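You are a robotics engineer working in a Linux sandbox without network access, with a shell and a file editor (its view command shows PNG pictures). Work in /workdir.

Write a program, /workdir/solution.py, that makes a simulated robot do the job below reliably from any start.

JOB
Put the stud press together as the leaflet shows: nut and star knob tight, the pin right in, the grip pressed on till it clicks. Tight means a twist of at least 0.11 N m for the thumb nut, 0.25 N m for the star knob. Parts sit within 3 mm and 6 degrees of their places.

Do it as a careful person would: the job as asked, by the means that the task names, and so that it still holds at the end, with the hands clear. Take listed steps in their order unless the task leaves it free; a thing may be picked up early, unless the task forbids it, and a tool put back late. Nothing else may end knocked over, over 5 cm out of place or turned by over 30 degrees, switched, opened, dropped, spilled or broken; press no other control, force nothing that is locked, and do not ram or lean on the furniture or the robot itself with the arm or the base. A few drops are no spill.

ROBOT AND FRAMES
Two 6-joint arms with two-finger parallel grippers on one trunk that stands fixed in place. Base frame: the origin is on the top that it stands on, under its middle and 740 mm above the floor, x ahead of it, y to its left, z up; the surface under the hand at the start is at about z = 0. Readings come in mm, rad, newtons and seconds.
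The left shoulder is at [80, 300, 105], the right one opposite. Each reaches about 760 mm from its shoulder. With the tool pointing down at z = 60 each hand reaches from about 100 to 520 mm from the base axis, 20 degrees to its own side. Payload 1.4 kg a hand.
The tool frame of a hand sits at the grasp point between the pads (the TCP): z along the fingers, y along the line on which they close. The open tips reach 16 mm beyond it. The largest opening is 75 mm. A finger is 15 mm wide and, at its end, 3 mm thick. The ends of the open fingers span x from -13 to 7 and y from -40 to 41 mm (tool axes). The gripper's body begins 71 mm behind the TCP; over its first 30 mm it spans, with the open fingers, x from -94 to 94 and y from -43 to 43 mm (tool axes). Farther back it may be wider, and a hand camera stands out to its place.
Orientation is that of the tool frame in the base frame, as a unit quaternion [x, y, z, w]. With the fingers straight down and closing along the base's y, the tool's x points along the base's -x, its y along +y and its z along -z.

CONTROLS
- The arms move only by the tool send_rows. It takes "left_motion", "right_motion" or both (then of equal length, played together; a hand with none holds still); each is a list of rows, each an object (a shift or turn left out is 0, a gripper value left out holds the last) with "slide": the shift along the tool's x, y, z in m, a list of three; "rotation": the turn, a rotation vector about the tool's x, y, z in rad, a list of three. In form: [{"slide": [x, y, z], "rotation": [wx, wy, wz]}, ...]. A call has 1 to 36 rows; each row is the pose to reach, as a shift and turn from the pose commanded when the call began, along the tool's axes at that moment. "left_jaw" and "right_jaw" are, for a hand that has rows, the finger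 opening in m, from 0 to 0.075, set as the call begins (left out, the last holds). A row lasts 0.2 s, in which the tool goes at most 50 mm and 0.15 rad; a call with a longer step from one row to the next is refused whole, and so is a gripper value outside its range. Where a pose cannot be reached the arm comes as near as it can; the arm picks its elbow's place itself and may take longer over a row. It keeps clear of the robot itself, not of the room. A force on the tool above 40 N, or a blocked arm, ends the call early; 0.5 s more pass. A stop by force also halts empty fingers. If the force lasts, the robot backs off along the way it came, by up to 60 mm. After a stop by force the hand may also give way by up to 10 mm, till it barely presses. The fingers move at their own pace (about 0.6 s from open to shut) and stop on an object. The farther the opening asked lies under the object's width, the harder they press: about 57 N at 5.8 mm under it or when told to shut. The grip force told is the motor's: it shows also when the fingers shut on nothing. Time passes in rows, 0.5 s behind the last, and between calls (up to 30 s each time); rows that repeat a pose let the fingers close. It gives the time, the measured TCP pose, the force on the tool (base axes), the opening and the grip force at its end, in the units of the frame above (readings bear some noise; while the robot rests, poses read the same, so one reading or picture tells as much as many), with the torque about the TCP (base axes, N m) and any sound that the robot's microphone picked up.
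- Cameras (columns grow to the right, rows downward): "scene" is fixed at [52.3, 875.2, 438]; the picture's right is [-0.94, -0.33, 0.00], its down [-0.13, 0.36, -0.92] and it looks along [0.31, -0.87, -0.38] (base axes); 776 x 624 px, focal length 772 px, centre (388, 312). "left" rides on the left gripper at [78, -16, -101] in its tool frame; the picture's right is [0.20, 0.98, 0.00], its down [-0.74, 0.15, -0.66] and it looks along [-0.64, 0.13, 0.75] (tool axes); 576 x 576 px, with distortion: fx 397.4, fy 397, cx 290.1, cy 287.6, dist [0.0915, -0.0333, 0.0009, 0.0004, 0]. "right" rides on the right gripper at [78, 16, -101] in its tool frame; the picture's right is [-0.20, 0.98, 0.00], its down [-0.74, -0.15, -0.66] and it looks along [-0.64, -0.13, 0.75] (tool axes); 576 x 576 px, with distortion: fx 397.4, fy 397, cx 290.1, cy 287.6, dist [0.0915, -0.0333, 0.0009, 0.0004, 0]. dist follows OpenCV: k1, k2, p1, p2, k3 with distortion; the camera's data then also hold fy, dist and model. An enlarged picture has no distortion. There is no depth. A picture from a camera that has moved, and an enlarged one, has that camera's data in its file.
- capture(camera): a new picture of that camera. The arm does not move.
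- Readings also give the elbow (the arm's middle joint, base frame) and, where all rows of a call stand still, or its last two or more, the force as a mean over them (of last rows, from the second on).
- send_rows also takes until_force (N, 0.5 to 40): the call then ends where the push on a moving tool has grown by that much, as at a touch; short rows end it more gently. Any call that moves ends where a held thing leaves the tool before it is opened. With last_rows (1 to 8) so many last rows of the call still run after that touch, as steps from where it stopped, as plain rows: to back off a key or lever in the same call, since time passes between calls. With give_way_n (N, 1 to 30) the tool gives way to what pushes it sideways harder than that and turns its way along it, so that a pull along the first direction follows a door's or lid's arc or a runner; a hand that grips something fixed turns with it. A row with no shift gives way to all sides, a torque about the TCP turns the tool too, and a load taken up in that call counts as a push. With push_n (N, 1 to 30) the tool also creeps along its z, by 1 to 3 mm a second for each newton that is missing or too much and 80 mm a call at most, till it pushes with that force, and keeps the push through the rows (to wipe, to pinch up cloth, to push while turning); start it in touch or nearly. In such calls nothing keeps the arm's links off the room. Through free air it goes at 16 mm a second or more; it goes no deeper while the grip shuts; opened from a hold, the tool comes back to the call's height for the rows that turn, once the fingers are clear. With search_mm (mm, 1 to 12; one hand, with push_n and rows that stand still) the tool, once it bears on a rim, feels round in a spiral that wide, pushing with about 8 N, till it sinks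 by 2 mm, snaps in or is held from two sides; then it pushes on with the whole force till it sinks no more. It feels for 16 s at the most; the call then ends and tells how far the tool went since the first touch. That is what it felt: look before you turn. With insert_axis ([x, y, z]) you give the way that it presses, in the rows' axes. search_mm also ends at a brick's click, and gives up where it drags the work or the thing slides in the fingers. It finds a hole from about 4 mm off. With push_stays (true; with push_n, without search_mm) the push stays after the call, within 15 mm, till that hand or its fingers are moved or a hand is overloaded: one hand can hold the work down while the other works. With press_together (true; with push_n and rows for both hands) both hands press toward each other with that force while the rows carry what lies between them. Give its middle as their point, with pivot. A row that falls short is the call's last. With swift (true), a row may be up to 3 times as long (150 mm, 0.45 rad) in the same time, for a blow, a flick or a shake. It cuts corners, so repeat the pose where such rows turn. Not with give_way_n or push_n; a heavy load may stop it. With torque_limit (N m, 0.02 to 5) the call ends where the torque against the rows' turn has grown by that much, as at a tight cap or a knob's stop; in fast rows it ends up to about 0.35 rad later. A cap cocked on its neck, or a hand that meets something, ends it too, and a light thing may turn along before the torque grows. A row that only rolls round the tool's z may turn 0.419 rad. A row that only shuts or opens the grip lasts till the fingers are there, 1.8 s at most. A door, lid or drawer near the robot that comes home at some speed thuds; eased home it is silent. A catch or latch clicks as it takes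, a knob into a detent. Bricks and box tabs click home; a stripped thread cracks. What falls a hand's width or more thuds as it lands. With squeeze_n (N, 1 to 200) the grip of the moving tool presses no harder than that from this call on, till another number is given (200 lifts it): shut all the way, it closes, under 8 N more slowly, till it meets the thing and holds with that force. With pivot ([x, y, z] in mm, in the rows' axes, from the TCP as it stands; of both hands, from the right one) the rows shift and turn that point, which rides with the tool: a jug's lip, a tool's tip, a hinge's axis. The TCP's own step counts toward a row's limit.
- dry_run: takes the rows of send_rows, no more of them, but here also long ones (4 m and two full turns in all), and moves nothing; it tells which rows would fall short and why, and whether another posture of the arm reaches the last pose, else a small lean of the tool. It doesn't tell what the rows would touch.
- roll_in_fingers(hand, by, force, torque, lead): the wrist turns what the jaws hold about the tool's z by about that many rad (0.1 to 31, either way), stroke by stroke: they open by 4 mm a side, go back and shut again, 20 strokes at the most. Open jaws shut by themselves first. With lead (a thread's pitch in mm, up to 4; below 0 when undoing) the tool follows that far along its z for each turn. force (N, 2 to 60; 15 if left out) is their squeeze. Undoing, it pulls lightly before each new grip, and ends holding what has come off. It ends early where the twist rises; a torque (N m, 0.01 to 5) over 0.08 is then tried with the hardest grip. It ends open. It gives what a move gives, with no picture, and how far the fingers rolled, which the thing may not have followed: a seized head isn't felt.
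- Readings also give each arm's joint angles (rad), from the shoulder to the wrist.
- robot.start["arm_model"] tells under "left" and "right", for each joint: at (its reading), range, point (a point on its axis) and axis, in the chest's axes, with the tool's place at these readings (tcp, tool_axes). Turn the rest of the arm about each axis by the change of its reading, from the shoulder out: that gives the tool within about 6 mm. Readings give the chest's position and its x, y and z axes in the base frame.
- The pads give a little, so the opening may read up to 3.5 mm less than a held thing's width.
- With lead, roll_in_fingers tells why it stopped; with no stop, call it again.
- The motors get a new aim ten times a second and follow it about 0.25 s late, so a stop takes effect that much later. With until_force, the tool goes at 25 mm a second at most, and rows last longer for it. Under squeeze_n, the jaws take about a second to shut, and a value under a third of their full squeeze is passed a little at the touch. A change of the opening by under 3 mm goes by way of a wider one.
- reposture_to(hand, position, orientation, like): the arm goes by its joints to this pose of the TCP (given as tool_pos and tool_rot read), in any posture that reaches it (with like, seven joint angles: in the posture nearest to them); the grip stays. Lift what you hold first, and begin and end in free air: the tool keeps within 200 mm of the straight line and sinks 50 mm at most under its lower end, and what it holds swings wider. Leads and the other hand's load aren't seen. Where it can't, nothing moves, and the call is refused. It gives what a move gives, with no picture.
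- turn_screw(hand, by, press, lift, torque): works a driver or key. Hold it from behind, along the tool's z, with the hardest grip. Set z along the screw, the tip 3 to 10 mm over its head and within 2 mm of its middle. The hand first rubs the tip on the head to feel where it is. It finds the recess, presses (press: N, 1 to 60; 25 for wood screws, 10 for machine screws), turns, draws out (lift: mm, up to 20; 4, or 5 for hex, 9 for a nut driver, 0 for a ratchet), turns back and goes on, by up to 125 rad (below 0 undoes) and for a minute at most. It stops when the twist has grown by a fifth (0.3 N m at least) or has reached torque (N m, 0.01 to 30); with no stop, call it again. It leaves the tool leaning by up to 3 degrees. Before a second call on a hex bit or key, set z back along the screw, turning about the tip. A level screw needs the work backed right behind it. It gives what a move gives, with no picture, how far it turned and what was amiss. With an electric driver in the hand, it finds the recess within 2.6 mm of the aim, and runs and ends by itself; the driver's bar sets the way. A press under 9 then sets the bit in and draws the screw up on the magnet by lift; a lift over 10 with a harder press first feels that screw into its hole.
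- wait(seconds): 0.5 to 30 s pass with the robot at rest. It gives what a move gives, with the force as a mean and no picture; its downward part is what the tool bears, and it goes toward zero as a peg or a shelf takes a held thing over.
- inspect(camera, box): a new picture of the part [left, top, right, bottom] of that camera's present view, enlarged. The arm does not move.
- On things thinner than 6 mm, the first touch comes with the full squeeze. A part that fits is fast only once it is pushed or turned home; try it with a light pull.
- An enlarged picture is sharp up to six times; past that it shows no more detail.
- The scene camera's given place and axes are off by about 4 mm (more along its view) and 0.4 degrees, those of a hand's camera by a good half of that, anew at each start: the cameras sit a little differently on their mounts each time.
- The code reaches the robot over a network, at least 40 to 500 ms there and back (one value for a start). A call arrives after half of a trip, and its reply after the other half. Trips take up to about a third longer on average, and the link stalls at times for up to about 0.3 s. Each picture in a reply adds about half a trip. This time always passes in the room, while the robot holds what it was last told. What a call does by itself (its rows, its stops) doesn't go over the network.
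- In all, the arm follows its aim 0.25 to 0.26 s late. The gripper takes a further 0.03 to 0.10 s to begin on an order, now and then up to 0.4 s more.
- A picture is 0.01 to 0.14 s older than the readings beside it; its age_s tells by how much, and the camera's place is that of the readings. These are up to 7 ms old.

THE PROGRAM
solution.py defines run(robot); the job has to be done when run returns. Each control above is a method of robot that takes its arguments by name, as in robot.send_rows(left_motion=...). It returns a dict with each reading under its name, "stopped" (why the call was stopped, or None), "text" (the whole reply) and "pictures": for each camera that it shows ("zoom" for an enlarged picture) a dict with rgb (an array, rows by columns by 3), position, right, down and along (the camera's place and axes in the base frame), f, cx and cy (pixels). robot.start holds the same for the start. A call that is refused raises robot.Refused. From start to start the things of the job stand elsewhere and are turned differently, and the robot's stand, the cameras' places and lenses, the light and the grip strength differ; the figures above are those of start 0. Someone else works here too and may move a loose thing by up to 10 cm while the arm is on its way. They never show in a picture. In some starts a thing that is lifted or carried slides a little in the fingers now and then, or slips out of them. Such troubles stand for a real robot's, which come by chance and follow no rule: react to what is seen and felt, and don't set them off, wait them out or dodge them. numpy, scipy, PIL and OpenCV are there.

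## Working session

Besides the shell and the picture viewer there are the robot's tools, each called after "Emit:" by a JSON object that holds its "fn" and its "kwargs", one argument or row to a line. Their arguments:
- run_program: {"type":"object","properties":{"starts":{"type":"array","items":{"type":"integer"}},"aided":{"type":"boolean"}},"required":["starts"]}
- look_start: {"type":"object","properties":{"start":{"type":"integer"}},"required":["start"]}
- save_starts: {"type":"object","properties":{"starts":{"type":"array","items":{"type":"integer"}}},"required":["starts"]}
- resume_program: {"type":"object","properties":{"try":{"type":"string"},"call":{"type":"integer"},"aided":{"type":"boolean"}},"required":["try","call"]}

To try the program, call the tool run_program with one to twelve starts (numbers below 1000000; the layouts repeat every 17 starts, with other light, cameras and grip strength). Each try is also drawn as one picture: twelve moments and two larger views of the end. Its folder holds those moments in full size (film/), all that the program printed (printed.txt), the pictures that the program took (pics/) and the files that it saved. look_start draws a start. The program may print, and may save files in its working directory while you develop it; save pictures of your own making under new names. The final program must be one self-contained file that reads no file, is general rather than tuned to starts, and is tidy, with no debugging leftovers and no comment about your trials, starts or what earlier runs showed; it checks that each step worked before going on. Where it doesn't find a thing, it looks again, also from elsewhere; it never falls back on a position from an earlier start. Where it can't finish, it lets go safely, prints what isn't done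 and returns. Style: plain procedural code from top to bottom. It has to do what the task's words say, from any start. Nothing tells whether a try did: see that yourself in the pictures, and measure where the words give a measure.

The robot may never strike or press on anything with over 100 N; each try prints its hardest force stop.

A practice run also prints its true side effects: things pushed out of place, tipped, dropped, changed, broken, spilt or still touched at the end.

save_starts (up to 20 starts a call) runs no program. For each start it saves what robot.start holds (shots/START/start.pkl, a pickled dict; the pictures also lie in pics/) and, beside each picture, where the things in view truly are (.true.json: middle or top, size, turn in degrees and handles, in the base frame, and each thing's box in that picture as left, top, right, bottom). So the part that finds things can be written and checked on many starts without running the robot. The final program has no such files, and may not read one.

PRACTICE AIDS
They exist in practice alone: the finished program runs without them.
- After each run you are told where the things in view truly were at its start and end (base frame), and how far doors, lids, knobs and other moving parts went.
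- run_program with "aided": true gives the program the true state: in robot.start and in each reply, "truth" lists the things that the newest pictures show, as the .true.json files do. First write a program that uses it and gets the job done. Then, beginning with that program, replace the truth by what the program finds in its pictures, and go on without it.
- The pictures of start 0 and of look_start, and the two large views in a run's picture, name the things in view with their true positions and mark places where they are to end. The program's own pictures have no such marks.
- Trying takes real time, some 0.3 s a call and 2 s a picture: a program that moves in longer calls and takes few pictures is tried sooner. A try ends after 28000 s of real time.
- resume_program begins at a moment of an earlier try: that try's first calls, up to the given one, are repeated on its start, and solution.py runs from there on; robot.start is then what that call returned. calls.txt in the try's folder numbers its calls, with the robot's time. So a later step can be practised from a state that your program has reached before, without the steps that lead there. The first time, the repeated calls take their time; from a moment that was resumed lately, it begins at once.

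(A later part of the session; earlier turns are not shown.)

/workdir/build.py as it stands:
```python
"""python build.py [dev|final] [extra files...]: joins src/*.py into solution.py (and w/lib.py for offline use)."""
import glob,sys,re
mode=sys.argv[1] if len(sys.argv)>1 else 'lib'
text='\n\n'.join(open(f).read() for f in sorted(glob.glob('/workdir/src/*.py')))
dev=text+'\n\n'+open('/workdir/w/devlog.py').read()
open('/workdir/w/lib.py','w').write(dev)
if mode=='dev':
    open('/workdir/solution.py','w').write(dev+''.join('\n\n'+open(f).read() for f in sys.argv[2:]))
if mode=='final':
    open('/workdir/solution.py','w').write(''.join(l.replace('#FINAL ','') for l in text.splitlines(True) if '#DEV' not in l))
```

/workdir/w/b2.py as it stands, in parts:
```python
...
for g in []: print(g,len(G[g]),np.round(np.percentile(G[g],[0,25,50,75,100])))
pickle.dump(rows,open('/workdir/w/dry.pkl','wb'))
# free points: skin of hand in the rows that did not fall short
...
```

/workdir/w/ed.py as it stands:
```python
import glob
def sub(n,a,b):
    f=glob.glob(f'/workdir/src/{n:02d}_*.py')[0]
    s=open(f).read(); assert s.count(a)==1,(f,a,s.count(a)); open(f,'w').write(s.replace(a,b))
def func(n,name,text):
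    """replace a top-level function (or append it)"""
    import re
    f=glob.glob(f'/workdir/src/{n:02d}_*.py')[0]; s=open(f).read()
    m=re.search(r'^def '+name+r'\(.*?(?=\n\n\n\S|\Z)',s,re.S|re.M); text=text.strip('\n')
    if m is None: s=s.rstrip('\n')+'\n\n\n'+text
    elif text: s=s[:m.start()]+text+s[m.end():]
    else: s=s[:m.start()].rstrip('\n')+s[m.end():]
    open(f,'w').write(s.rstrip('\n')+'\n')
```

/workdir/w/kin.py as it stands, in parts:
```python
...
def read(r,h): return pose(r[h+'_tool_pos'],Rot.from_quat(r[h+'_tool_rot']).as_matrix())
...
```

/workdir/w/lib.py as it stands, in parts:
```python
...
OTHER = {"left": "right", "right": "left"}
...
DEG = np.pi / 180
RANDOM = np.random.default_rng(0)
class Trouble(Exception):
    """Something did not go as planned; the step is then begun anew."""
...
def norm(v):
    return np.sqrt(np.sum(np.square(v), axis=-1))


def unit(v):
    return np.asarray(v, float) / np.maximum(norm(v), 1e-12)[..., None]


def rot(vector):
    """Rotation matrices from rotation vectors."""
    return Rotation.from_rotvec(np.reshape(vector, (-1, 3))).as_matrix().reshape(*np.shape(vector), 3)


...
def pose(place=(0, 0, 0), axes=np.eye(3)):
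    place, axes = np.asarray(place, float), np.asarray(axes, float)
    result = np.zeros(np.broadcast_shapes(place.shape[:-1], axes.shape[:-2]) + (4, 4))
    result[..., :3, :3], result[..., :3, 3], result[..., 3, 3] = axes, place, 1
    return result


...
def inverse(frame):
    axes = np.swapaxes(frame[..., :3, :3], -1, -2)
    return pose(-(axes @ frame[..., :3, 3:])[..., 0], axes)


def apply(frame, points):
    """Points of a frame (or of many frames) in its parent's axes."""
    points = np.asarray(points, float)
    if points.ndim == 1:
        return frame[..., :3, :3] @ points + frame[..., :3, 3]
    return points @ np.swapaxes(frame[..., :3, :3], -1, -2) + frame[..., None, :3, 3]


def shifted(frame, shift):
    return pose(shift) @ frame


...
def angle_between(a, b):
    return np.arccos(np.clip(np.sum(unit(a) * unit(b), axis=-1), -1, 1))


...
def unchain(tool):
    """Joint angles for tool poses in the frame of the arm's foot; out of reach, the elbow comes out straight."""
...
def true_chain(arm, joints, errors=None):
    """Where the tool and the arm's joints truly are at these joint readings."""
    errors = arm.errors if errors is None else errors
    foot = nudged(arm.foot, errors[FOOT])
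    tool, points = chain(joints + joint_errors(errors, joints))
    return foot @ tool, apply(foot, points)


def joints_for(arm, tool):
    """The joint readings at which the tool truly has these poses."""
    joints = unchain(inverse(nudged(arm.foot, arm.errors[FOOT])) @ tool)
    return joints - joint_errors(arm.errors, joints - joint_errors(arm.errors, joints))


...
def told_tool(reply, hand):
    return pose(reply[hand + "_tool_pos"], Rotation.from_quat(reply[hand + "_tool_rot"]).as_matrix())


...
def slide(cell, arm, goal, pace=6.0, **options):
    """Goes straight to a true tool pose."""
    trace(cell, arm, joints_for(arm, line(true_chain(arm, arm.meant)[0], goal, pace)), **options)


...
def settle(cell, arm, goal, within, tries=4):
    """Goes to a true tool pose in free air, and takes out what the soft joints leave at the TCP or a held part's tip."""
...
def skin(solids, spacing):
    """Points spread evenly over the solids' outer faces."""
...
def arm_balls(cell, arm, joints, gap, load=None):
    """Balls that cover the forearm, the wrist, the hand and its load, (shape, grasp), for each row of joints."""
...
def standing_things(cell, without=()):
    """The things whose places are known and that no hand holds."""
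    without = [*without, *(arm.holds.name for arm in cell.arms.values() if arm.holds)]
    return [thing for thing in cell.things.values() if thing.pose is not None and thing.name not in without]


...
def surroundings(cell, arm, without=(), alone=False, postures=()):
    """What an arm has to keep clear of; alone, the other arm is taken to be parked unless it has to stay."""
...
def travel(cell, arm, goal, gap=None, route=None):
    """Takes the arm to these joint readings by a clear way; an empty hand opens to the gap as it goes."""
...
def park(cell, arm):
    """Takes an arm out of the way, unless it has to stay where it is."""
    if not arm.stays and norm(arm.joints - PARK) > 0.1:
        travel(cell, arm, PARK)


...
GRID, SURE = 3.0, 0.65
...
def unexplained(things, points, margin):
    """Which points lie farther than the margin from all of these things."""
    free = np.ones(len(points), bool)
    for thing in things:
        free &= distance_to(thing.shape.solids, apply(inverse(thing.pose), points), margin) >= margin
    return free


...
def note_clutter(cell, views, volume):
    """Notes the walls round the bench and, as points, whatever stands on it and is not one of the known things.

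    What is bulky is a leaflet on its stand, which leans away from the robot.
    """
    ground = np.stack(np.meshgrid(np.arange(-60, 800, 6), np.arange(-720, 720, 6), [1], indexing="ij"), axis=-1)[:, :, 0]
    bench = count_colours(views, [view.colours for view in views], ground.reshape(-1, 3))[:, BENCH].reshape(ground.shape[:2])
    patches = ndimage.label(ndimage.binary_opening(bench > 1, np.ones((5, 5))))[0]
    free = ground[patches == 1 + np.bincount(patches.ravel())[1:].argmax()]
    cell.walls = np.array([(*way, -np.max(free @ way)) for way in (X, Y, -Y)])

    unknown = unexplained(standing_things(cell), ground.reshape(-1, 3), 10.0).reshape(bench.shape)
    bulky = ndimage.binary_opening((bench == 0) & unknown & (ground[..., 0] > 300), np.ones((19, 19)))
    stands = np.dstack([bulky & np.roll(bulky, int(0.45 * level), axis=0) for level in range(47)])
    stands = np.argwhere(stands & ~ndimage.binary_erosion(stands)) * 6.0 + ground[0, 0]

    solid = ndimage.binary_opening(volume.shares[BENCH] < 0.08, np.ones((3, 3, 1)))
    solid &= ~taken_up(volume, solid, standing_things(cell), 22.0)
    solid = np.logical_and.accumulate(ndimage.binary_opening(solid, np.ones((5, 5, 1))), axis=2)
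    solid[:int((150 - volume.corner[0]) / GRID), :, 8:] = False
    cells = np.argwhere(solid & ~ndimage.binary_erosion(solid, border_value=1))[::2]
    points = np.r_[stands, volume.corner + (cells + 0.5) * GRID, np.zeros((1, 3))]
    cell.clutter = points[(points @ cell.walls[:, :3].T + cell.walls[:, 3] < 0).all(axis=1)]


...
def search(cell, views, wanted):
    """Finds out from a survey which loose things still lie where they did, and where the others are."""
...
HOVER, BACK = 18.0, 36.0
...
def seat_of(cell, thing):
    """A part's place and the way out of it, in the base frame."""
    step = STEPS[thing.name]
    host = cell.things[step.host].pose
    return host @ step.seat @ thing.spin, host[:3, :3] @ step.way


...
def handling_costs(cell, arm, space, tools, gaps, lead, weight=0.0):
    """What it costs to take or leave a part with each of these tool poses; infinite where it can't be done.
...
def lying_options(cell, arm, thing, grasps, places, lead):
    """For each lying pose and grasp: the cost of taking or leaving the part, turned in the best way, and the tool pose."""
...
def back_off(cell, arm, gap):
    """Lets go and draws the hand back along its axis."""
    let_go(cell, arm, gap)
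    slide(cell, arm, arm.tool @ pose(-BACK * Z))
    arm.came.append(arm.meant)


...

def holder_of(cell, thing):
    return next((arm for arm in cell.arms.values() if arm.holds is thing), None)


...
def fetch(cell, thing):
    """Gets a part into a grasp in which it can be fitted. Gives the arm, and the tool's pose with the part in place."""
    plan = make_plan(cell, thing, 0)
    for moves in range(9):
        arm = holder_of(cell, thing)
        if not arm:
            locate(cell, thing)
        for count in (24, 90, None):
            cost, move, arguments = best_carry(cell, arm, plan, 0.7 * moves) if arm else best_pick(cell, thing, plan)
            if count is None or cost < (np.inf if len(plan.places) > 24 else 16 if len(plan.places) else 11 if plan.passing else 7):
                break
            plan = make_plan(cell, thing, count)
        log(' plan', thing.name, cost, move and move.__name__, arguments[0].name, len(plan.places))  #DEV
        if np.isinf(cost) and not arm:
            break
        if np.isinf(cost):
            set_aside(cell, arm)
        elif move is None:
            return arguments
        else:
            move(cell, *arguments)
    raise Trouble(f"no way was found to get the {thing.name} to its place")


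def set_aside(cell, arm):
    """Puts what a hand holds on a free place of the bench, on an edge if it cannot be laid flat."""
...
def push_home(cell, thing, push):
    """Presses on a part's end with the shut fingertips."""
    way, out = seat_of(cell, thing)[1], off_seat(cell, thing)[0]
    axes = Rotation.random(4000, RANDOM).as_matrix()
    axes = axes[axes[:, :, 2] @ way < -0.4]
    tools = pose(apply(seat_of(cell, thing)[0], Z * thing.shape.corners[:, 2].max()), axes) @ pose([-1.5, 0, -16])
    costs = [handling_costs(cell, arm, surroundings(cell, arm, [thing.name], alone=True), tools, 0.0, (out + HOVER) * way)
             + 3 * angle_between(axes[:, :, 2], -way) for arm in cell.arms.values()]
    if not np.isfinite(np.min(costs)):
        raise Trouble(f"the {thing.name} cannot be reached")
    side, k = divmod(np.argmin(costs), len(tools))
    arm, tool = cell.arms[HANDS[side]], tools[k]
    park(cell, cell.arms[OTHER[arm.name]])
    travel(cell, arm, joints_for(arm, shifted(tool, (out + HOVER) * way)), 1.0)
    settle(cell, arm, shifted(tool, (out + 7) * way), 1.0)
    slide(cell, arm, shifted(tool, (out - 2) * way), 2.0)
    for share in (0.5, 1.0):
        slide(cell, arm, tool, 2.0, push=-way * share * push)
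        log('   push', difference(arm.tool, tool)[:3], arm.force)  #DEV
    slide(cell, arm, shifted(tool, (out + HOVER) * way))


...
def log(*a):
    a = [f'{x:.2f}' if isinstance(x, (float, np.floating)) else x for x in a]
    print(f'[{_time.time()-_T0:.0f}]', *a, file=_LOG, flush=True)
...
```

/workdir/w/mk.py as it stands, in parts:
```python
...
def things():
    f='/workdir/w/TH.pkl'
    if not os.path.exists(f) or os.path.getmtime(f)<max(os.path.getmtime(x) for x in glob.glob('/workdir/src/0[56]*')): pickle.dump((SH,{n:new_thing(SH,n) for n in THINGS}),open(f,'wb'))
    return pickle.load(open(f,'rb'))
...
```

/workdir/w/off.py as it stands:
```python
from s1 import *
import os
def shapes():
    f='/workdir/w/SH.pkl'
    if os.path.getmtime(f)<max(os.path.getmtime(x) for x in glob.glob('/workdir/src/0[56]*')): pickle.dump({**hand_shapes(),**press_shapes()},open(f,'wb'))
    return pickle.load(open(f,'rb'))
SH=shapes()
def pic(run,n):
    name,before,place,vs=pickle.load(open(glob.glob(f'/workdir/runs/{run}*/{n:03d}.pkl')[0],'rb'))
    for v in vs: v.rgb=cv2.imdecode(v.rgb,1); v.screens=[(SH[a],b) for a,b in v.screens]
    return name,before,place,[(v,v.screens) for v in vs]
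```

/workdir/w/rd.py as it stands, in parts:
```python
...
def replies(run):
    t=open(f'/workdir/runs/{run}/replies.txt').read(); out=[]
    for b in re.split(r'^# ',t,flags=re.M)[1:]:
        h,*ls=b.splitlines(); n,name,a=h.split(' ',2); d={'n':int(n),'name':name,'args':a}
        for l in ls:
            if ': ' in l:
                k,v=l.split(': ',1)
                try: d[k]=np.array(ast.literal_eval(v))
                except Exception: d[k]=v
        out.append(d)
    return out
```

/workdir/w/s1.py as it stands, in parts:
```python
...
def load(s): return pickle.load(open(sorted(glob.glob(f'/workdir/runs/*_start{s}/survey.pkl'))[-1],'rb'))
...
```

```bash
cd /workdir/w && cat > b4.py <<'E'
from off import *
import lib,sys
ns=lib.new_space
for f,name in (('020_start54/snap_448','nut'),('020_start57/snap_198','die')):
    n,cell=pickle.load(open(f'/workdir/runs/{f}.pkl','rb'))
    t=cell.things[name]; print(t.pose[:3])
    print([(o.name,o.pose[:3,3].round()) for o in standing_things(cell) if norm((o.pose-t.pose)[:2,3])<160])
    near=cell.clutter[norm(cell.clutter[:,:2]-t.pose[:2,3])<50]; print(len(near),near.min(0,initial=999),near.max(0,initial=-999),cell.walls[:,3])
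    def trial(tag):
        for arm in cell.arms.values():
            c,tools=lying_options(cell,arm,t,t.grasps,t.pose[None],30*Z); k=np.argsort(c[0])[:4]
            print(tag,arm.name,np.isfinite(c).sum(),c[0,k],[ (tools[0,j][:3,3].round(),tools[0,j][:3,2].round(1)) for j in k[:1] if np.isfinite(c[0,j])])
    lib.new_space=ns; trial('now')
    cl=cell.clutter; cell.clutter=cl[-1:]; trial('noclutter'); cell.clutter=cl
E
python3 b4.py; cd ..;  w/M 020_start54 4 0.7 $(ls runs/020_start54/*close_nut*.jpg | tail -1 | xargs basename | cut -c1-3 | sed 's/^0*//'); cp w/m.png w/ma.png; w/M 020_start57 4 0.7 $(ls runs/020_start57/*close_die*.jpg | tail -1 | xargs basename | cut -c1-3 | sed 's/^0*//'); cat > w/J <<'E'
#!/usr/bin/env python3
"""J cols size run:n[,n..] ... : montage of pictures of several runs (n may be a glob part like close_nut = last such)"""
import cv2,numpy as np,sys,glob
cols,s=int(sys.argv[1]),int(sys.argv[2]); t=[]
for a in sys.argv[3:]:
    run,ns=a.split(':')
    for n in ns.split(','):
        f=sorted(glob.glob(f'/workdir/runs/{run}/'+(f'{int(n):03d}_*.jpg' if n.isdigit() else f'*{n}*.jpg')))[-1]; im=cv2.imread(f)
        for x in range(0,im.shape[1],576):
            p=cv2.resize(im[:,x:x+576],(s,s),interpolation=cv2.INTER_AREA); cv2.putText(p,run[-2:]+' '+f.split('/')[-1][:-4],(2,14),0,.5,(255,255,0),2); t.append(p)
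cols=min(cols,len(t))
while len(t)%cols: t.append(t[0]*0)
cv2.imwrite('/workdir/w/m.png',np.vstack([np.hstack(t[i:i+cols]) for i in range(0,len(t),cols)]))
E
chmod +x w/J; w/J 4 330 020_start54:close_nut 020_start57:close_die
```

```text
[[  0.81   0.22   0.55 378.78]
 [ -0.53  -0.14   0.83 -32.14]
 [  0.26  -0.97  -0.    10.32]]
[('base', array([299., -60.,   1.])), ('block', array([288.,  74.,   0.])), ('ram', array([288.,  74.,   4.])), ('guide', array([ 299., -103.,   25.])), ('nut', array([379., -32.,  10.])), ('die', array([ 299., -148.,   15.])), ('pin', array([249.,  43.,   4.]))]
0 [999. 999. 999.] [-999. -999. -999.] [-690. -714. -720.]
now left 0 [inf inf inf inf] []
now right 0 [inf inf inf inf] []
noclutter left 8 [0.98 1.11 1.13 1.4 ] [(array([391., -13.,  20.]), array([-0.1, -0.2, -1. ]))]
noclutter right 4 [1.21 2.4  2.62 7.02] [(array([388., -18.,  20.]), array([ 0.1,  0.2, -1. ]))]
[[  -0.61   -0.61   -0.52  171.14]
 [  -0.36   -0.36    0.86 -151.44]
 [  -0.71    0.71    0.     10.76]]
[('base', array([244., -14.,   0.])), ('head', array([  51., -124.,    0.])), ('rest', array([ 269., -267.,    0.])), ('lever', array([ 210., -228.,   16.])), ('grip', array([ 274., -217.,   22.])), ('knob', array([ 85., -60.,  -0.])), ('die', array([ 171., -151.,   11.])), ('pin', array([151., -21.,  -0.]))]
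0 [999. 999. 999.] [-999. -999. -999.] [-636. -714. -690.]
now left 0 [inf inf inf inf] []
now right 0 [inf inf inf inf] []
noclutter left 0 [inf inf inf inf] []
noclutter right 0 [inf inf inf inf] []
```

View /workdir/w/m.png

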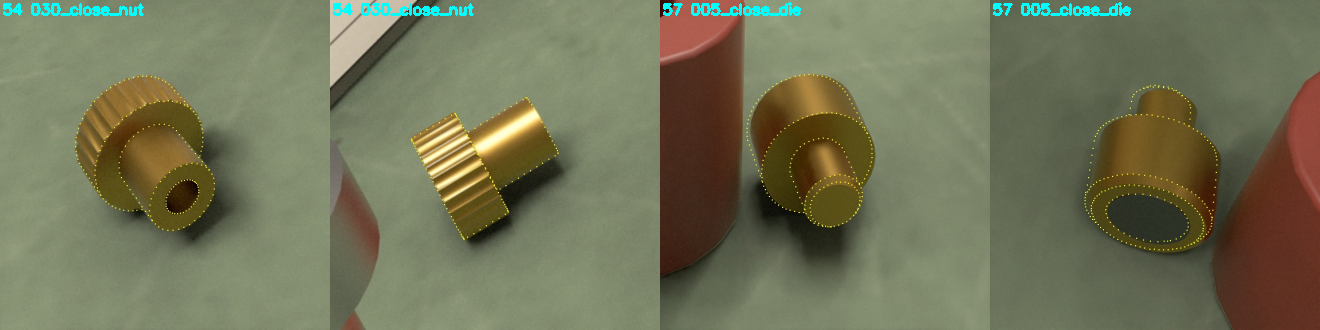

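```bash
cd /workdir/w && ls ../runs/020_start54/snap* | tr '\n' ' ' | sed 's/..\/runs\/020_start54\///g'; cat > b5.py <<'E'
from off import *
ims=[]
for f in sys.argv[1:]:
    n,cell=pickle.load(open(f'/workdir/runs/{f}.pkl','rb'))
    im=np.zeros((400,620,3),np.uint8)
    def dots(p,col):
        for q in p[np.argsort(p[:,2])]: cv2.circle(im,(int(310-q[1]/2),int(360-q[0]/2)),1,col(q[2]),-1)
    dots(cell.clutter,lambda z:tuple(int(v) for v in cv2.applyColorMap(np.uint8([[min(z*.9+20,255)]]),cv2.COLORMAP_JET)[0,0]))
    for t in standing_things(cell): dots(apply(t.pose,t.shape.skin[::5]),lambda z:(255,255,255))
    for x in range(0,700,100): cv2.putText(im,str(x),(0,364-x//2),0,.4,(255,255,255))
    ims.append(im)
cv2.imwrite('m.png',np.hstack(ims))
E
python3 b5.py 020_start54/$(ls ../runs/020_start54 | grep snap_ | sort -t_ -k2 -n | sed -n 2p | cut -d. -f1) 020_start54/snap_448; cd ..; python3 -c "
import cv2,numpy as np
a=cv2.imread('w/m.png'); b=cv2.imread('runs/020_start54/film.png')[600:,:1240]; cv2.imwrite('w/m.png',np.vstack([a,b]))"
```

```text
snap_111.pkl snap_121.pkl snap_135.pkl snap_158.pkl snap_167.pkl snap_181.pkl snap_200.pkl snap_206.pkl snap_359.pkl snap_366.pkl snap_448.pkl snap_5.pkl snap_89.pkl 
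```

View /workdir/w/m.png

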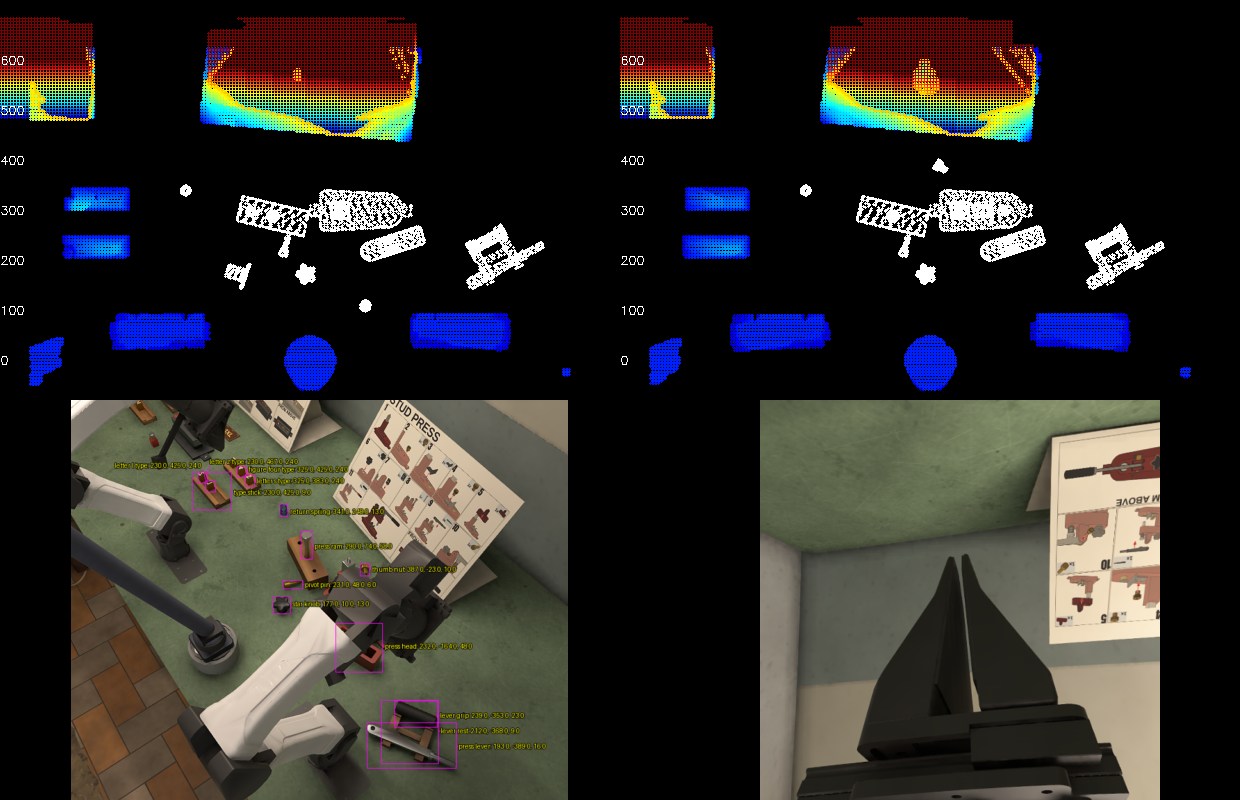

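```bash
cd /workdir/w && python3 - <<'E'
from ed import *
sub(9,'''    cells = np.argwhere(solid & ~ndimage.binary_erosion(solid, border_value=1))[::2]
    points = np.r_[stands, volume.corner + (cells + 0.5) * GRID, np.zeros((1, 3))]
''','''    points = volume.corner + (np.argwhere(solid & ~ndimage.binary_erosion(solid, border_value=1))[::2] + 0.5) * GRID
    points = np.r_[stands, points[(points[:, 2] < 30) | (cKDTree(stands[:, :2]).query(points[:, :2])[0] > 20)]]
''')
sub(9,'''    stands = np.argwhere(stands & ~ndimage.binary_erosion(stands)) * 6.0 + ground[0, 0]
''','''    stands = np.r_[np.zeros((1, 3)), np.argwhere(stands & ~ndimage.binary_erosion(stands)) * 6.0 + ground[0, 0]]
''')
sub(12,'''def holder_of(''','''def fingertip_poses(point, way, count):
    """Tool poses that have the shut fingertips at a point, and that point more or less along the way."""
    axes = Rotation.random(count, RANDOM).as_matrix()
    return pose(point, axes[axes[:, :, 2] @ way > 0.4]) @ pose([-1.5, 0, -16])


def useful_shoves(cell, thing, arms):
    """Level shifts for which a lying part has room and after which it can be picked up, with their costs, best first."""
    others, core = standing_things(cell, [thing.name]), apply(thing.pose, thing.shape.core[:100])
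    shoves = rot(np.outer(RANDOM.uniform(0, 2 * np.pi, 90), Z)) @ X * RANDOM.uniform(20, 50 + thing.shape.radius, (90, 1))
    shoves = shoves[[unexplained(others, np.linspace(core, core + shove, 8).reshape(-1, 3), 0.1).mean() > 0.97 for shove in shoves]]
    costs = np.min([lying_options(cell, arm, thing, thing.grasps, shifted(thing.pose, 0.7 * shoves), 30 * Z)[0]
                    for arm in arms], axis=(0, 2)) + 0.03 * norm(shoves)
    return [(costs[k], shoves[k]) for k in np.argsort(costs) if np.isfinite(costs[k])]


def shove_free(cell, thing):
    """Pushes a part that the fingers cannot get round to where they can, with the shut fingertips."""
    arms, best = [arm for arm in cell.arms.values() if not arm.holds], (np.inf,)
    middle, skin = apply(thing.pose, thing.shape.middle), apply(thing.pose, thing.shape.skin)
    spaces = {arm.name: [surroundings(cell, arm, without, alone=True) for without in ([], [thing.name])] for arm in arms}
    for cost, shove in useful_shoves(cell, thing, arms):
        way = unit(shove)
        behind = ((skin - middle) @ way)[abs((skin - middle) @ np.cross(way, Z)) < 6].min() - 9
        tools = fingertip_poses([*(middle + behind * way)[:2], max(skin[:, 2].min(), 0) + 4.5], -Z, 700)
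        for arm in arms if cost < best[0] - 2 else []:
            with_it, without_it = spaces[arm.name]
            costs = (cost + handling_costs(cell, arm, with_it, tools, 0.0, 30 * Z) + tools[:, 2, 2] + 1
                     + handling_costs(cell, arm, without_it, shifted(tools, shove), 0.0, -shove / 2))
            if costs.min() < best[0]:
                best = (costs.min(), arm, tools[costs.argmin()], shove)
    if np.isinf(best[0]):
        raise Trouble(f"the {thing.name} cannot be reached")
    _, arm, tool, shove = best
    log(' shove', thing.name, best[0], arm.name, shove, tool[:3, 2])  #DEV
    park(cell, cell.arms[OTHER[arm.name]])
    travel(cell, arm, joints_for(arm, tool @ pose(-BACK * Z)), 1.0)
    thing.pose, thing.checked, thing.handled = shifted(thing.pose, shove - 5 * unit(shove)), False, True
    settle(cell, arm, tool @ pose(-BACK * Z), 1.5)
    settle(cell, arm, tool, 1.5, 2)
    slide(cell, arm, shifted(tool, shove), 1.5)
    back_off(cell, arm, 1.0)


def holder_of(''')
sub(12,'''        if np.isinf(cost) and not arm:
            break
        if np.isinf(cost):
            set_aside(cell, arm)
''','''        if np.isinf(cost) and np.isinf(list(plan.values.values())).all():
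            break
        if np.isinf(cost) and arm:
            set_aside(cell, arm)
        elif np.isinf(cost):
            shove_free(cell, thing)
''')
sub(12,'for moves in range(9):','for moves in range(12):')
sub(13,'''    axes = Rotation.random(4000, RANDOM).as_matrix()
    axes = axes[axes[:, :, 2] @ way < -0.4]
    tools = pose(apply(seat_of(cell, thing)[0], Z * thing.shape.corners[:, 2].max()), axes) @ pose([-1.5, 0, -16])
''','''    tools = fingertip_poses(apply(seat_of(cell, thing)[0], Z * thing.shape.corners[:, 2].max()), -way, 4000)
''')
sub(13,'3 * angle_between(axes[:, :, 2], -way)','3 * angle_between(tools[:, :3, 2], -way)')
E
cd .. && echo "PLAN=['base','die']; PATIENCE=2" > w/plan1.py && python3 build.py dev w/plan1.py
```

```text
(no output)
```

Emit:
{"fn": "resume_program", "kwargs": {
  "try": "020_start57",
  "call": 198
}}

```text
start 57: the program ran to its end; ended at 957 s after 152 calls; force stops 0; side effects: none; picture: runs/021_start57/film.png
truly, at the start (base frame, mm): lower die middle [365.0, 117.0, 37.0], turned -106.0 degrees; edge guide middle [347.0, -102.0, 10.0], turned -33.0 degrees; press head middle [99.0, -133.0, 48.0], turned -17.0 degrees; press ram middle [353.0, 74.0, 58.0], turned -106.0 degrees; press lever middle [262.0, -284.0, 16.0], turned 33.0 degrees; pivot pin middle [159.0, -17.0, 22.0], turned -2.0 degrees; thumb nut middle [6.0, 122.0, 12.0], turned 99.0 degrees; star knob middle [95.0, -55.0, 13.0], turned 23.0 degrees; lever grip middle [305.0, -245.0, 23.0], turned 33.0 degrees; lever rest middle [279.0, -261.0, 9.0], turned -57.0 degrees; letter s type middle [275.0, 433.0, 24.0], turned -90.0 degrees; type stick middle [275.0, 475.0, 9.0], turned -90.0 degrees; parts block middle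 [353.0, 74.0, 18.0], turned -106.0 degrees; press leaflet middle [523.0, -71.0, 133.0], turned -91.0 degrees; type stick middle [180.0, 475.0, 9.0], turned -90.0 degrees; type leaflet middle [529.0, 690.0, 133.0], turned -90.0 degrees
truly, at the end (base frame, mm): lower die middle [186.0, 137.0, 9.0], turned -119.0 degrees; edge guide middle [347.0, -102.0, 10.0], turned -33.0 degrees; press head middle [99.0, -133.0, 48.0], turned -17.0 degrees; press lever middle [262.0, -284.0, 16.0], turned 33.0 degrees; pivot pin middle [159.0, -17.0, 22.0], turned -2.0 degrees; thumb nut middle [6.0, 122.0, 12.0], turned 99.0 degrees; star knob middle [95.0, -55.0, 13.0], turned 23.0 degrees; lever grip middle [305.0, -245.0, 23.0], turned 33.0 degrees; lever rest middle [279.0, -261.0, 9.0], turned -57.0 degrees; letter s type middle [275.0, 433.0, 24.0], turned -90.0 degrees; type stick middle [180.0, 475.0, 9.0], turned -90.0 degrees; type stick middle [275.0, 475.0, 9.0], turned -90.0 degrees; parts block middle [353.0, 74.0, 18.0], turned -106.0 degrees; press leaflet middle [523.0, -71.0, 133.0], turned -91.0 degrees
Trouble: the left arm fell short: it can go no farther
Trouble: the left arm fell short: it can go no farther
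Not done: the lower die in the base, the edge guide on its stud, the thumb nut tight, the head on the column, the star knob tight, the spring over the bore, the ram through the spring, the lever in its fork, the pin right in, the grip clicked on.
```

```bash
cd /workdir; grep -v 'anchor\| pic \|settle\|hunt\|line\|grasp' runs/021*/log.txt | tr -s ' ' | cut -c1-130 | head -30; grep -h -i "out of reach" runs/020_start58/replies.txt | cut -c1-200; grep -B8 "STOP left None" runs/020_start58/log.txt | grep -v ' pic ' | tr -s ' ' | cut -c1-130
```

```text
[167] RESUMED ['/workdir/runs/020_start57/snap_198.pkl', '543.9', '982.0999999999999'] 543.90
[177] SNAP before die call 199 t 551.70 cpu 7.46
[218] plan die inf pick_up left 90
[225] shove die 3.79 left [ 25.83 -33.8 0. ] [ 0.16 -0.3 -0.94]
[260] close die 2 match 0.21 0.21 [ -13.35 19.2 0.06 0. -0. -179.52] [ 180.59 -162.07 10.82]
[376] close die 2 match 0.70 0.46 [ 0.7 -0.06 0.42 0.01 0. 2.7 ] [ 180.27 -181.86 10.57]
[377] plan die 10.51 pick_up right 90
[380] hover die right match 0.88 143.08 [-0.31 0.07 -0. 0. 0. -2.19]
[382] shut 18.60 of 20 56.90 [-0.51 -0.1 -0.31 0.01 0.38 -0.02]
[386] plan die 7.79 put_down right 90
[415] close die 2 match 0.92 0.64 [-0.17 0.48 0.94 0. 0.01 0.39] [188.28 128.76 4.94]
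[415] plan die 4.12 pick_up left 90
[418] hover die left match 0.93 144.47 [ 0.7 -0.14 0.01 0. 0. 0.19]
[418] STOP left None [ 0.5 -0.8 1. ] 14]
right_elbow: [-90.2, -297.1, 307.0]
left joints allow a turn about the tool's z of: [0.0, -1.047]
chest position: [-0.1, 0.0, 105.2]
chest axes: [[1.0, 0.0, 0.0], [0.0, 1.0, 0.0], [0.0, 0.0, 1.0]]
[418] TROUBLE the left arm fell short: it can go no farther
[419] SNAP before die call 337 t 923.00 cpu 103.57
[426] close die 2 match 0.86 0.61 [-0.19 0.28 -0.68 -0. -0.01 -0.51] [188.09 129.04 4.26]
[427] plan die 6.47 pick_up left 0
[433] STOP left None [ 0.3 -1.1 2.5] ]
right_elbow: [-90.2, -297.1, 307.0]
left joints allow a turn about the tool's z of: [0.175, -1.396]
chest position: [-0.1, 0.0, 105.2]
chest axes: [[1.0, 0.0, 0.0], [0.0, 1.0, 0.0], [0.0, 0.0, 1.0]]
[433] TROUBLE the left arm fell short: it can go no farther
left hand out of reach, approached as far as the arm can: row 9 (row 9: the arm would meet the robot's body; short by 8.0 mm and 0.035 rad)
[1254] anchor right 0.77 431.41 [-1.47 1.18 -0.68]
[1255] anchor left 0.79 425.63 [-0.18 -0.29 -0.29]
[1257] seated ram match 0.79 [-0.49 0.3 0.15] [ 0.04 0.3 -0.49 0.03 -0.15 -1.13]
[1258] SNAP before lever call 678 t 1704.60 cpu 204.91
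[1273] close pin 2 match 0.80 0.00 [ -0.57 -0.03 0.27 -0. 0.04 176.85] [467.68 -40.54 -0.9 ]
[1292] reserve [inf, 2.0, 4.0, 3.7, inf, 4.5, 3.6, 4.2, 3.9]
[1375] STOP left None [-0.6 0.8 -1.3] ]
```

```bash
cd /workdir; cat > w/b6.py <<'E'
from off import *
import re
cell,out,theirs=pickle.load(open('/workdir/runs/018_start0/dry.pkl','rb'))
names=sum([[n]*len(cell.shapes[n].balls) for n in('finger','thumb','palm','camera')],[])+['link%d'%k for k in range(10)]
for f in sys.argv[1:]:
    for blk in open(f'/workdir/runs/{f}/replies.txt').read().split('\n# '):
        m=re.search(r'(left|right) hand out of reach.*?\(row \d+: ([^;]*);',blk)
        if not m: continue
        h=m[1]; g=lambda k:eval(re.search(h+k+': (.*)',blk)[1]); a=cell.arms[h]
        T=told_tool({h+'_tool_pos':g('_tool_pos'),h+'_tool_rot':g('_tool_rot')},h); q=unchain(inverse(a.foot)@T)
        b=arm_balls(cell,a,q[None],g('_finger_gap'))[0]; P=true_chain(a,q)[1]
        print(f,h,m[2][-12:],q/DEG,'tcp',T[:3,3],'z',T[:3,2],'cam',(T@a.mount)[:3,3].round())
        d=norm(b[:,:2])-b[:,3]; print('   mast',names[d.argmin()],d.min().round(),b[d.argmin()].round(),end='')
        d=norm(b[:,:3]-np.c_[np.tile(a.foot[:2,3],(len(b),1)),np.clip(b[:,2],0,105)])-b[:,3]; print('   foot',names[d.argmin()],d.min().round(),b[d.argmin()].round(),end='')
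        u=unit(P[1]-P[0]); w=b[:,:3]-P[0]; d=norm(w-np.clip(w@u,0,264)[:,None]*u)-b[:,3]; d[-10:-3]=999; print('   upper',names[d.argmin()],d.min().round())
E
python3 w/b6.py 021_start57 020_start58 017_start33
```

```text
021_start57 left robot's body [-84.82 -46.04 142.85  56.58 -39.79 -53.08] tcp [153.2 150.5  45.9] z [ 0.67 -0.28 -0.69] cam [ 30. 183.  59.]
   mast link8 110.0 [ 75. 132. 219.  42.]   foot palm 97.0 [119. 201.  98.  19.]   upper palm 79.0
021_start57 left robot's body [-85.78 -33.36 135.83  57.09 -38.89 -39.17] tcp [154.7 140.2  52.1] z [ 0.65 -0.22 -0.73] cam [ 39. 192.  72.]
   mast link8 80.0 [ 75.  96. 222.  42.]   foot camera 89.0 [ 30. 201.  70.  15.]   upper camera 75.0
020_start58 left robot's body [-132.13  -11.63   45.42   56.44  -40.68  -82.53] tcp [-109.4    0.6  566.6] z [-0.03 -1.   -0.  ] cam [-186.  103.  573.]
   mast finger 41.0 [-22.  53. 541.  16.]   foot link0 203.0 [ 82. 324. 364.  58.]   upper palm 253.0
017_start33 right robot's body [ 92.61 -54.6  144.06  47.59  17.89  19.45] tcp [  88.5 -110.5   58.7] z [ 0.28  0.66 -0.7 ] cam [  23. -219.   73.]
   mast finger 80.0 [ 56. -75. 158.  14.]   foot camera 63.0 [  17. -241.   68.   11.]   upper camera 54.0
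```

```bash
cd /workdir; cat > w/b7.py <<'E'
from off import *
import re
cell,out,theirs=pickle.load(open('/workdir/runs/018_start0/dry.pkl','rb')); rows=pickle.load(open('/workdir/w/dry.pkl','rb'))
left=cell.arms['left']
names=sum([[n]*len(cell.shapes[n].balls) for n in('finger','thumb','palm','camera')],[])+['link%d'%k for k in range(10)]
D=[]
for (kind,qs,text),r in zip(out,rows):
    if 'body' in r[0] or r[0]=='none':
        k=r[4]; q=qs[k] if r[0]=='none' else (qs[k]+qs[k-1])/2
        if k<13: continue
        b=arm_balls(cell,left,q[None],31.)[0]; P=true_chain(left,q)[1]
        u=unit(P[1]-P[0]); w=b[:-10,:3]-P[0]; du=norm(w-np.clip(w@u,0,264)[:,None]*u)-b[:-10,3]
        D.append((r[0]!='none',b,du))
def comps(b,du,H=50,Yl=100,X0=18,X1=100):
    p=np.c_[b[:,0],abs(b[:,1])-300,b[:,2]]
    d=np.maximum(np.maximum([X0,-Yl,-99]-p,p-[X1,Yl,H]),0); plate=norm(d)-b[:,3]
    def sp(ps): ps=np.array(ps); return (cdist(b[:,:3],ps[:,:3])-ps[:,3]).min(1)-b[:,3]
    c=[plate,sp([(0,0,z,np.interp(z,[30,70,100],[58,40,30])) for z in range(0,800,20)]),sp([(80,300,z,58) for z in(20,60,100)]),sp([(80,-300,z,78) for z in(20,60,100)]),du-50]
    k=np.argmin([x.min() for x in c]); return ['plate','mast','foot','ofoot','upper'][k],names[c[k].argmin()][:4],c[k].min()
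import collections
G=collections.defaultdict(list)
for bl,b,du in D:
    a,n,d=comps(b,du); G[(bl,a,n.replace('thum','fing'))].append(d)
for g in sorted(G): print(g,len(G[g]),np.round(np.percentile(G[g],[0,25,50,75,90,100])))
E
python3 w/b7.py
```

```text
(False, 'foot', 'palm') 1 [4. 4. 4. 4. 4. 4.]
(False, 'mast', 'came') 28 [-14.  -1.   4.  11.  14.  15.]
(False, 'mast', 'fing') 25 [-9. -6.  1.  9. 10. 16.]
(False, 'mast', 'link') 50 [-10.  -1.   3.   8.  12.  15.]
(False, 'mast', 'palm') 11 [-13.  -7.   0.   6.   8.  12.]
(False, 'ofoot', 'came') 5 [-31. -27. -21. -14.  -5.   2.]
(False, 'ofoot', 'fing') 12 [-35. -25. -10.  -0.   3.   5.]
(False, 'ofoot', 'link') 1 [-2. -2. -2. -2. -2. -2.]
(False, 'ofoot', 'palm') 2 [-13.  -8.  -2.   3.   6.   8.]
(False, 'upper', 'came') 1 [-3. -3. -3. -3. -3. -3.]
(True, 'foot', 'came') 19 [-31. -17. -15. -13.  -9.  -4.]
(True, 'foot', 'fing') 10 [-25. -23. -20. -18. -14.  -9.]
(True, 'foot', 'palm') 12 [-23. -17. -13. -12. -12. -10.]
(True, 'mast', 'came') 5 [-14. -10.  -9.  -9.  -7.  -5.]
(True, 'mast', 'fing') 11 [-15. -11.  -7.  -6.  -5.  -3.]
(True, 'mast', 'link') 3 [-14. -11.  -7.   3.  10.  14.]
(True, 'mast', 'palm') 1 [-14. -14. -14. -14. -14. -14.]
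(True, 'ofoot', 'came') 1 [-36. -36. -36. -36. -36. -36.]
(True, 'ofoot', 'fing') 9 [-34. -21. -15. -12. -12. -10.]
(True, 'ofoot', 'palm') 2 [-15. -10.  -5.   1.   4.   6.]
(True, 'plate', 'came') 7 [-9. -5. -3. -1.  2.  4.]
(True, 'plate', 'fing') 14 [-8. -4. -2.  1.  6. 15.]
(True, 'plate', 'palm') 2 [-16. -16. -16. -15. -15. -15.]
(True, 'upper', 'came') 45 [-22. -13. -11.  -9.  -7.  -5.]
(True, 'upper', 'fing') 3 [-15. -12.  -8.  -7.  -6.  -5.]
(True, 'upper', 'palm') 7 [-13. -12.  -9.  -2.   3.   6.]
```

```bash
cd /workdir && ls && wc -l src/* && cat src/08_travel*
```

```text
build.py
pics
runs
shots
solution.py
src
start0
w
    88 src/01_geometry.py
   141 src/02_arm.py
   129 src/03_motion.py
   199 src/04_pictures.py
   124 src/05_shapes.py
   153 src/06_parts.py
   153 src/07_fitting.py
   151 src/08_travel.py
   251 src/09_finding.py
   186 src/10_looking.py
   201 src/11_planning.py
   204 src/12_handling.py
   407 src/13_assembling.py
    87 src/14_job.py
  2474 total
# ---------------------------------------------------------------- keeping clear of things

JOINT_LEVER = np.array([400, 400, 300, 220, 170, 90])
MOST_DROOP = 40.0


def placed_balls(frames, balls):
    centres = apply(frames, balls[:, :3])
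    return np.concatenate([centres, np.broadcast_to(balls[:, 3:], centres.shape[:-1] + (1,))], axis=-1)


def hand_pieces(cell, arm, tool, gap):
    """The hand as (shape, pose): its two fingers, its body and its camera."""
    half = np.multiply.outer(gap, Y / 2)
    return [(cell.shapes["finger"], tool @ pose(half)), (cell.shapes["thumb"], tool @ pose(-half)),
            (cell.shapes["palm"], tool), (cell.shapes["camera"], tool @ arm.mount)]


def arm_balls(cell, arm, joints, gap, load=None):
    """Balls that cover the forearm, the wrist, the hand and its load, (shape, grasp), for each row of joints."""
    tool, points = true_chain(arm, joints)
    pieces = hand_pieces(cell, arm, tool, gap) + ([(load[0], tool @ load[1])] if load else [])
    elbow, wrist, centre = points[:, 1], points[:, 2], points[:, 3]
    outward = (tool[:, :3, :3] @ rot(-joints[:, 5:] * Z))[:, :, 0]
    links = [(elbow + (wrist - elbow) * share, 58 - 12 * share) for share in np.linspace(0, 1, 7)]
    links += [(centre - 35 * outward, 40), (centre - 62 * outward, 42), ((centre + wrist) / 2 - 45 * outward, 48)]
    links = np.stack([np.c_[place, np.full(len(joints), radius)] for place, radius in links], axis=1)
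    return np.concatenate([placed_balls(frames, shape.balls) for shape, frames in pieces] + [links], axis=1)


def load_of(arm):
    return (arm.holds.shape, arm.grasp) if arm.holds else None


def standing_things(cell, without=()):
    """The things whose places are known and that no hand holds."""
    without = [*without, *(arm.holds.name for arm in cell.arms.values() if arm.holds)]
    return [thing for thing in cell.things.values() if thing.pose is not None and thing.name not in without]


def new_space(points, balls, walls):
    """Points, balls and the planes of walls to keep clear of, the balls sorted by size."""
    sizes = np.digitize(balls[:, 3], [5, 12, 22, 32, 43, 50, 60])
    return Record(tree=cKDTree(points), planes=np.r_[[(0, 0, -1, 0)], walls],
                  balls=[(balls[sizes == size, 3].max(), cKDTree(balls[sizes == size, :3])) for size in np.unique(sizes)])


def surroundings(cell, arm, without=(), alone=False, postures=()):
    """What an arm has to keep clear of; alone, the other arm is taken to be parked unless it has to stay."""
    points = np.concatenate([cell.clutter] + [apply(thing.pose, thing.shape.skin) for thing in standing_things(cell, without)])
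    other = cell.arms[OTHER[arm.name]]
    posts = [(0, 0, z, np.interp(z, [30, 70, 100], [58, 40, 30])) for z in range(0, 800, 20)]
    posts += [(*each.foot[:2, 3], z, radius) for each, radius in ((arm, 58), (other, 78)) for z in (20, 60, 100)]
    joints = PARK if alone and not other.stays else other.joints
    load = load_of(other) if other.holds and other.holds.name not in without else None
    balls = arm_balls(cell, other, np.array([joints, *other.booked, *postures]), other.gap, load)
    return new_space(points, np.r_[balls.reshape(-1, 4), posts], cell.walls)


def ball_clearance(space, balls, reach=22.0):
    """For each row of balls, how far they all are from the bench and the surroundings, up to the reach."""
    radii = balls[0, :, 3]
    result = np.full(len(balls), reach)
    for plane in space.planes:
        result = np.minimum(result, -(balls[..., :3] @ plane[:3] + plane[3] + radii).max(axis=1))
    for low, high in ((20, 60), (8, 20), (0, 8)):
        rows, columns = np.nonzero((result > -8)[:, None] & (radii > low) & (radii <= high))
        away = space.tree.query(balls[rows, columns, :3], distance_upper_bound=high + reach)[0]
        for radius, tree in space.balls:
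            away = np.minimum(away, tree.query(balls[rows, columns, :3], distance_upper_bound=radius + high + reach)[0] - radius)
        np.minimum.at(result, rows, away - radii[columns])
    return result


def clearance(cell, space, arm, joints, gap, load=None):
    """For each row of joints, how far the arm is from the surroundings, and its hand from its own upper arm.

    The wrist also has to keep away from the turret's axis, where the turret would swing round, and the arm from
    postures at which the robot has balked.
    """
    joints = np.atleast_2d(joints)
    balls, points = arm_balls(cell, arm, joints, gap, load), true_chain(arm, joints)[1]
    upper, ways = unit(points[:, 1:2] - points[:, :1]), balls[:, :-10, :3] - points[:, :1]
    ways = ways - upper * np.clip(np.sum(ways * upper, axis=-1, keepdims=True), 0, UPPER_ARM)
    wrist_out = chain(joints * (np.arange(6) > 0))[1][:, 3, 0]
    from_balked = cdist(joints * JOINT_LEVER, arm.balked * JOINT_LEVER).min(axis=1, initial=np.inf)
    return np.min([ball_clearance(space, balls), (norm(ways) - balls[:, :-10, 3]).min(axis=1) - 50,
                   wrist_out - 26, 0.3 * from_balked - 20], axis=0)


def find_route(cell, arm, goal, gap):
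    """Joint readings to go through to the goal, with room to spare wherever its ends allow; None if there are none.

    A tree of clear ways is grown from each end till the two meet.
    """
    space, load, weight = surroundings(cell, arm), load_of(arm), arm.holds.weight if arm.holds else 0.0
    ends = np.array([arm.joints, goal])
    at_ends, places = clearance(cell, space, arm, ends, gap, load), true_chain(arm, ends)[0][:, :3, 3]

    def grow(tree, target, margin):
        path = tree[np.argmin(norm(([path[-1] for path in tree] - target) * JOINT_LEVER))]
        way = np.linspace(path[-1], target, int(norm((target - path[-1]) * JOINT_LEVER) / 11) + 3)
        gone = cdist(true_chain(arm, way)[0][:, :3, 3], places)
        wanted = np.minimum((at_ends - 1.5 + 0.12 * np.maximum(gone - 15, 0)).min(axis=1), margin)
        free = (clearance(cell, space, arm, way, gap, load) > wanted) & (droop(way, weight) < max(MOST_DROOP, *droop(ends, weight)) + 4)
        tree.append([*path, target if free.all() else way[int(0.8 * free.argmin())]])
        return free.all()

    trees = [[ends[0]]], [[ends[1]]]
    for count, scatter, margin in ((40, 0.6, 18), (100, 1.2, 15), (200, 1.6, 11), (400, 1.6, 7)):
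        vias = ends[0] + (ends[1] - ends[0]) * np.clip(RANDOM.uniform(-0.5, 1.5, (count, 1)), 0, 1)
        vias += scatter * RANDOM.uniform(0.1, 1, (count, 1)) * RANDOM.normal(
            [0, -0.3, -0.1, 0.1, 0, 0], [0.15, 0.25, 0.3, 0.3, 0.3, 0.5], (count, 6))
        for k, via in enumerate([ends[0], *np.clip(vias, JOINT_LOW + 0.03, JOINT_HIGH - 0.03)]):
            one, two = trees[k % 2], trees[1 - k % 2]
            grow(one, via, margin)
            if grow(two, one[-1][-1], margin):
                stops, route, at = trees[0][-1] + trees[1][-1][-2::-1], [], 0
                while at < len(stops) - 1:
                    at = next(to for to in range(len(stops) - 1, at, -1) if to == at + 1 or grow([[stops[at]]], stops[to], 16))
                    route.append(stops[at])
                return route
    return None


def travel(cell, arm, goal, gap=None, route=None):
    """Takes the arm to these joint readings by a clear way; an empty hand opens to the gap as it goes."""
    route = find_route(cell, arm, goal, max(arm.gap, gap or 0)) if route is None else route
    if route is None:
        raise Trouble(f"the {arm.name} arm has no clear way")
    for corner in route:
        swing(cell, arm, corner, jaw=None if gap is None or abs(gap - arm.gap) < 1.5 else gap)
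        arm.came.append(corner)


def park(cell, arm):
    """Takes an arm out of the way, unless it has to stay where it is."""
    if not arm.stays and norm(arm.joints - PARK) > 0.1:
        travel(cell, arm, PARK)


def retreat(cell, arm):
    """Takes an arm back to where it last stood in free air; an empty hand opens a little first."""
    free = true_chain(arm, arm.came[-1])[0]
    if not arm.stays and norm((free - arm.tool)[:3, 3]) > 5:
        if not arm.holds:
            let_go(cell, arm, arm.gap + 7)
        if norm((free - arm.tool)[:3, 3]) < 130:
            slide(cell, arm, free)
        else:
            swing(cell, arm, arm.came[-1])
```

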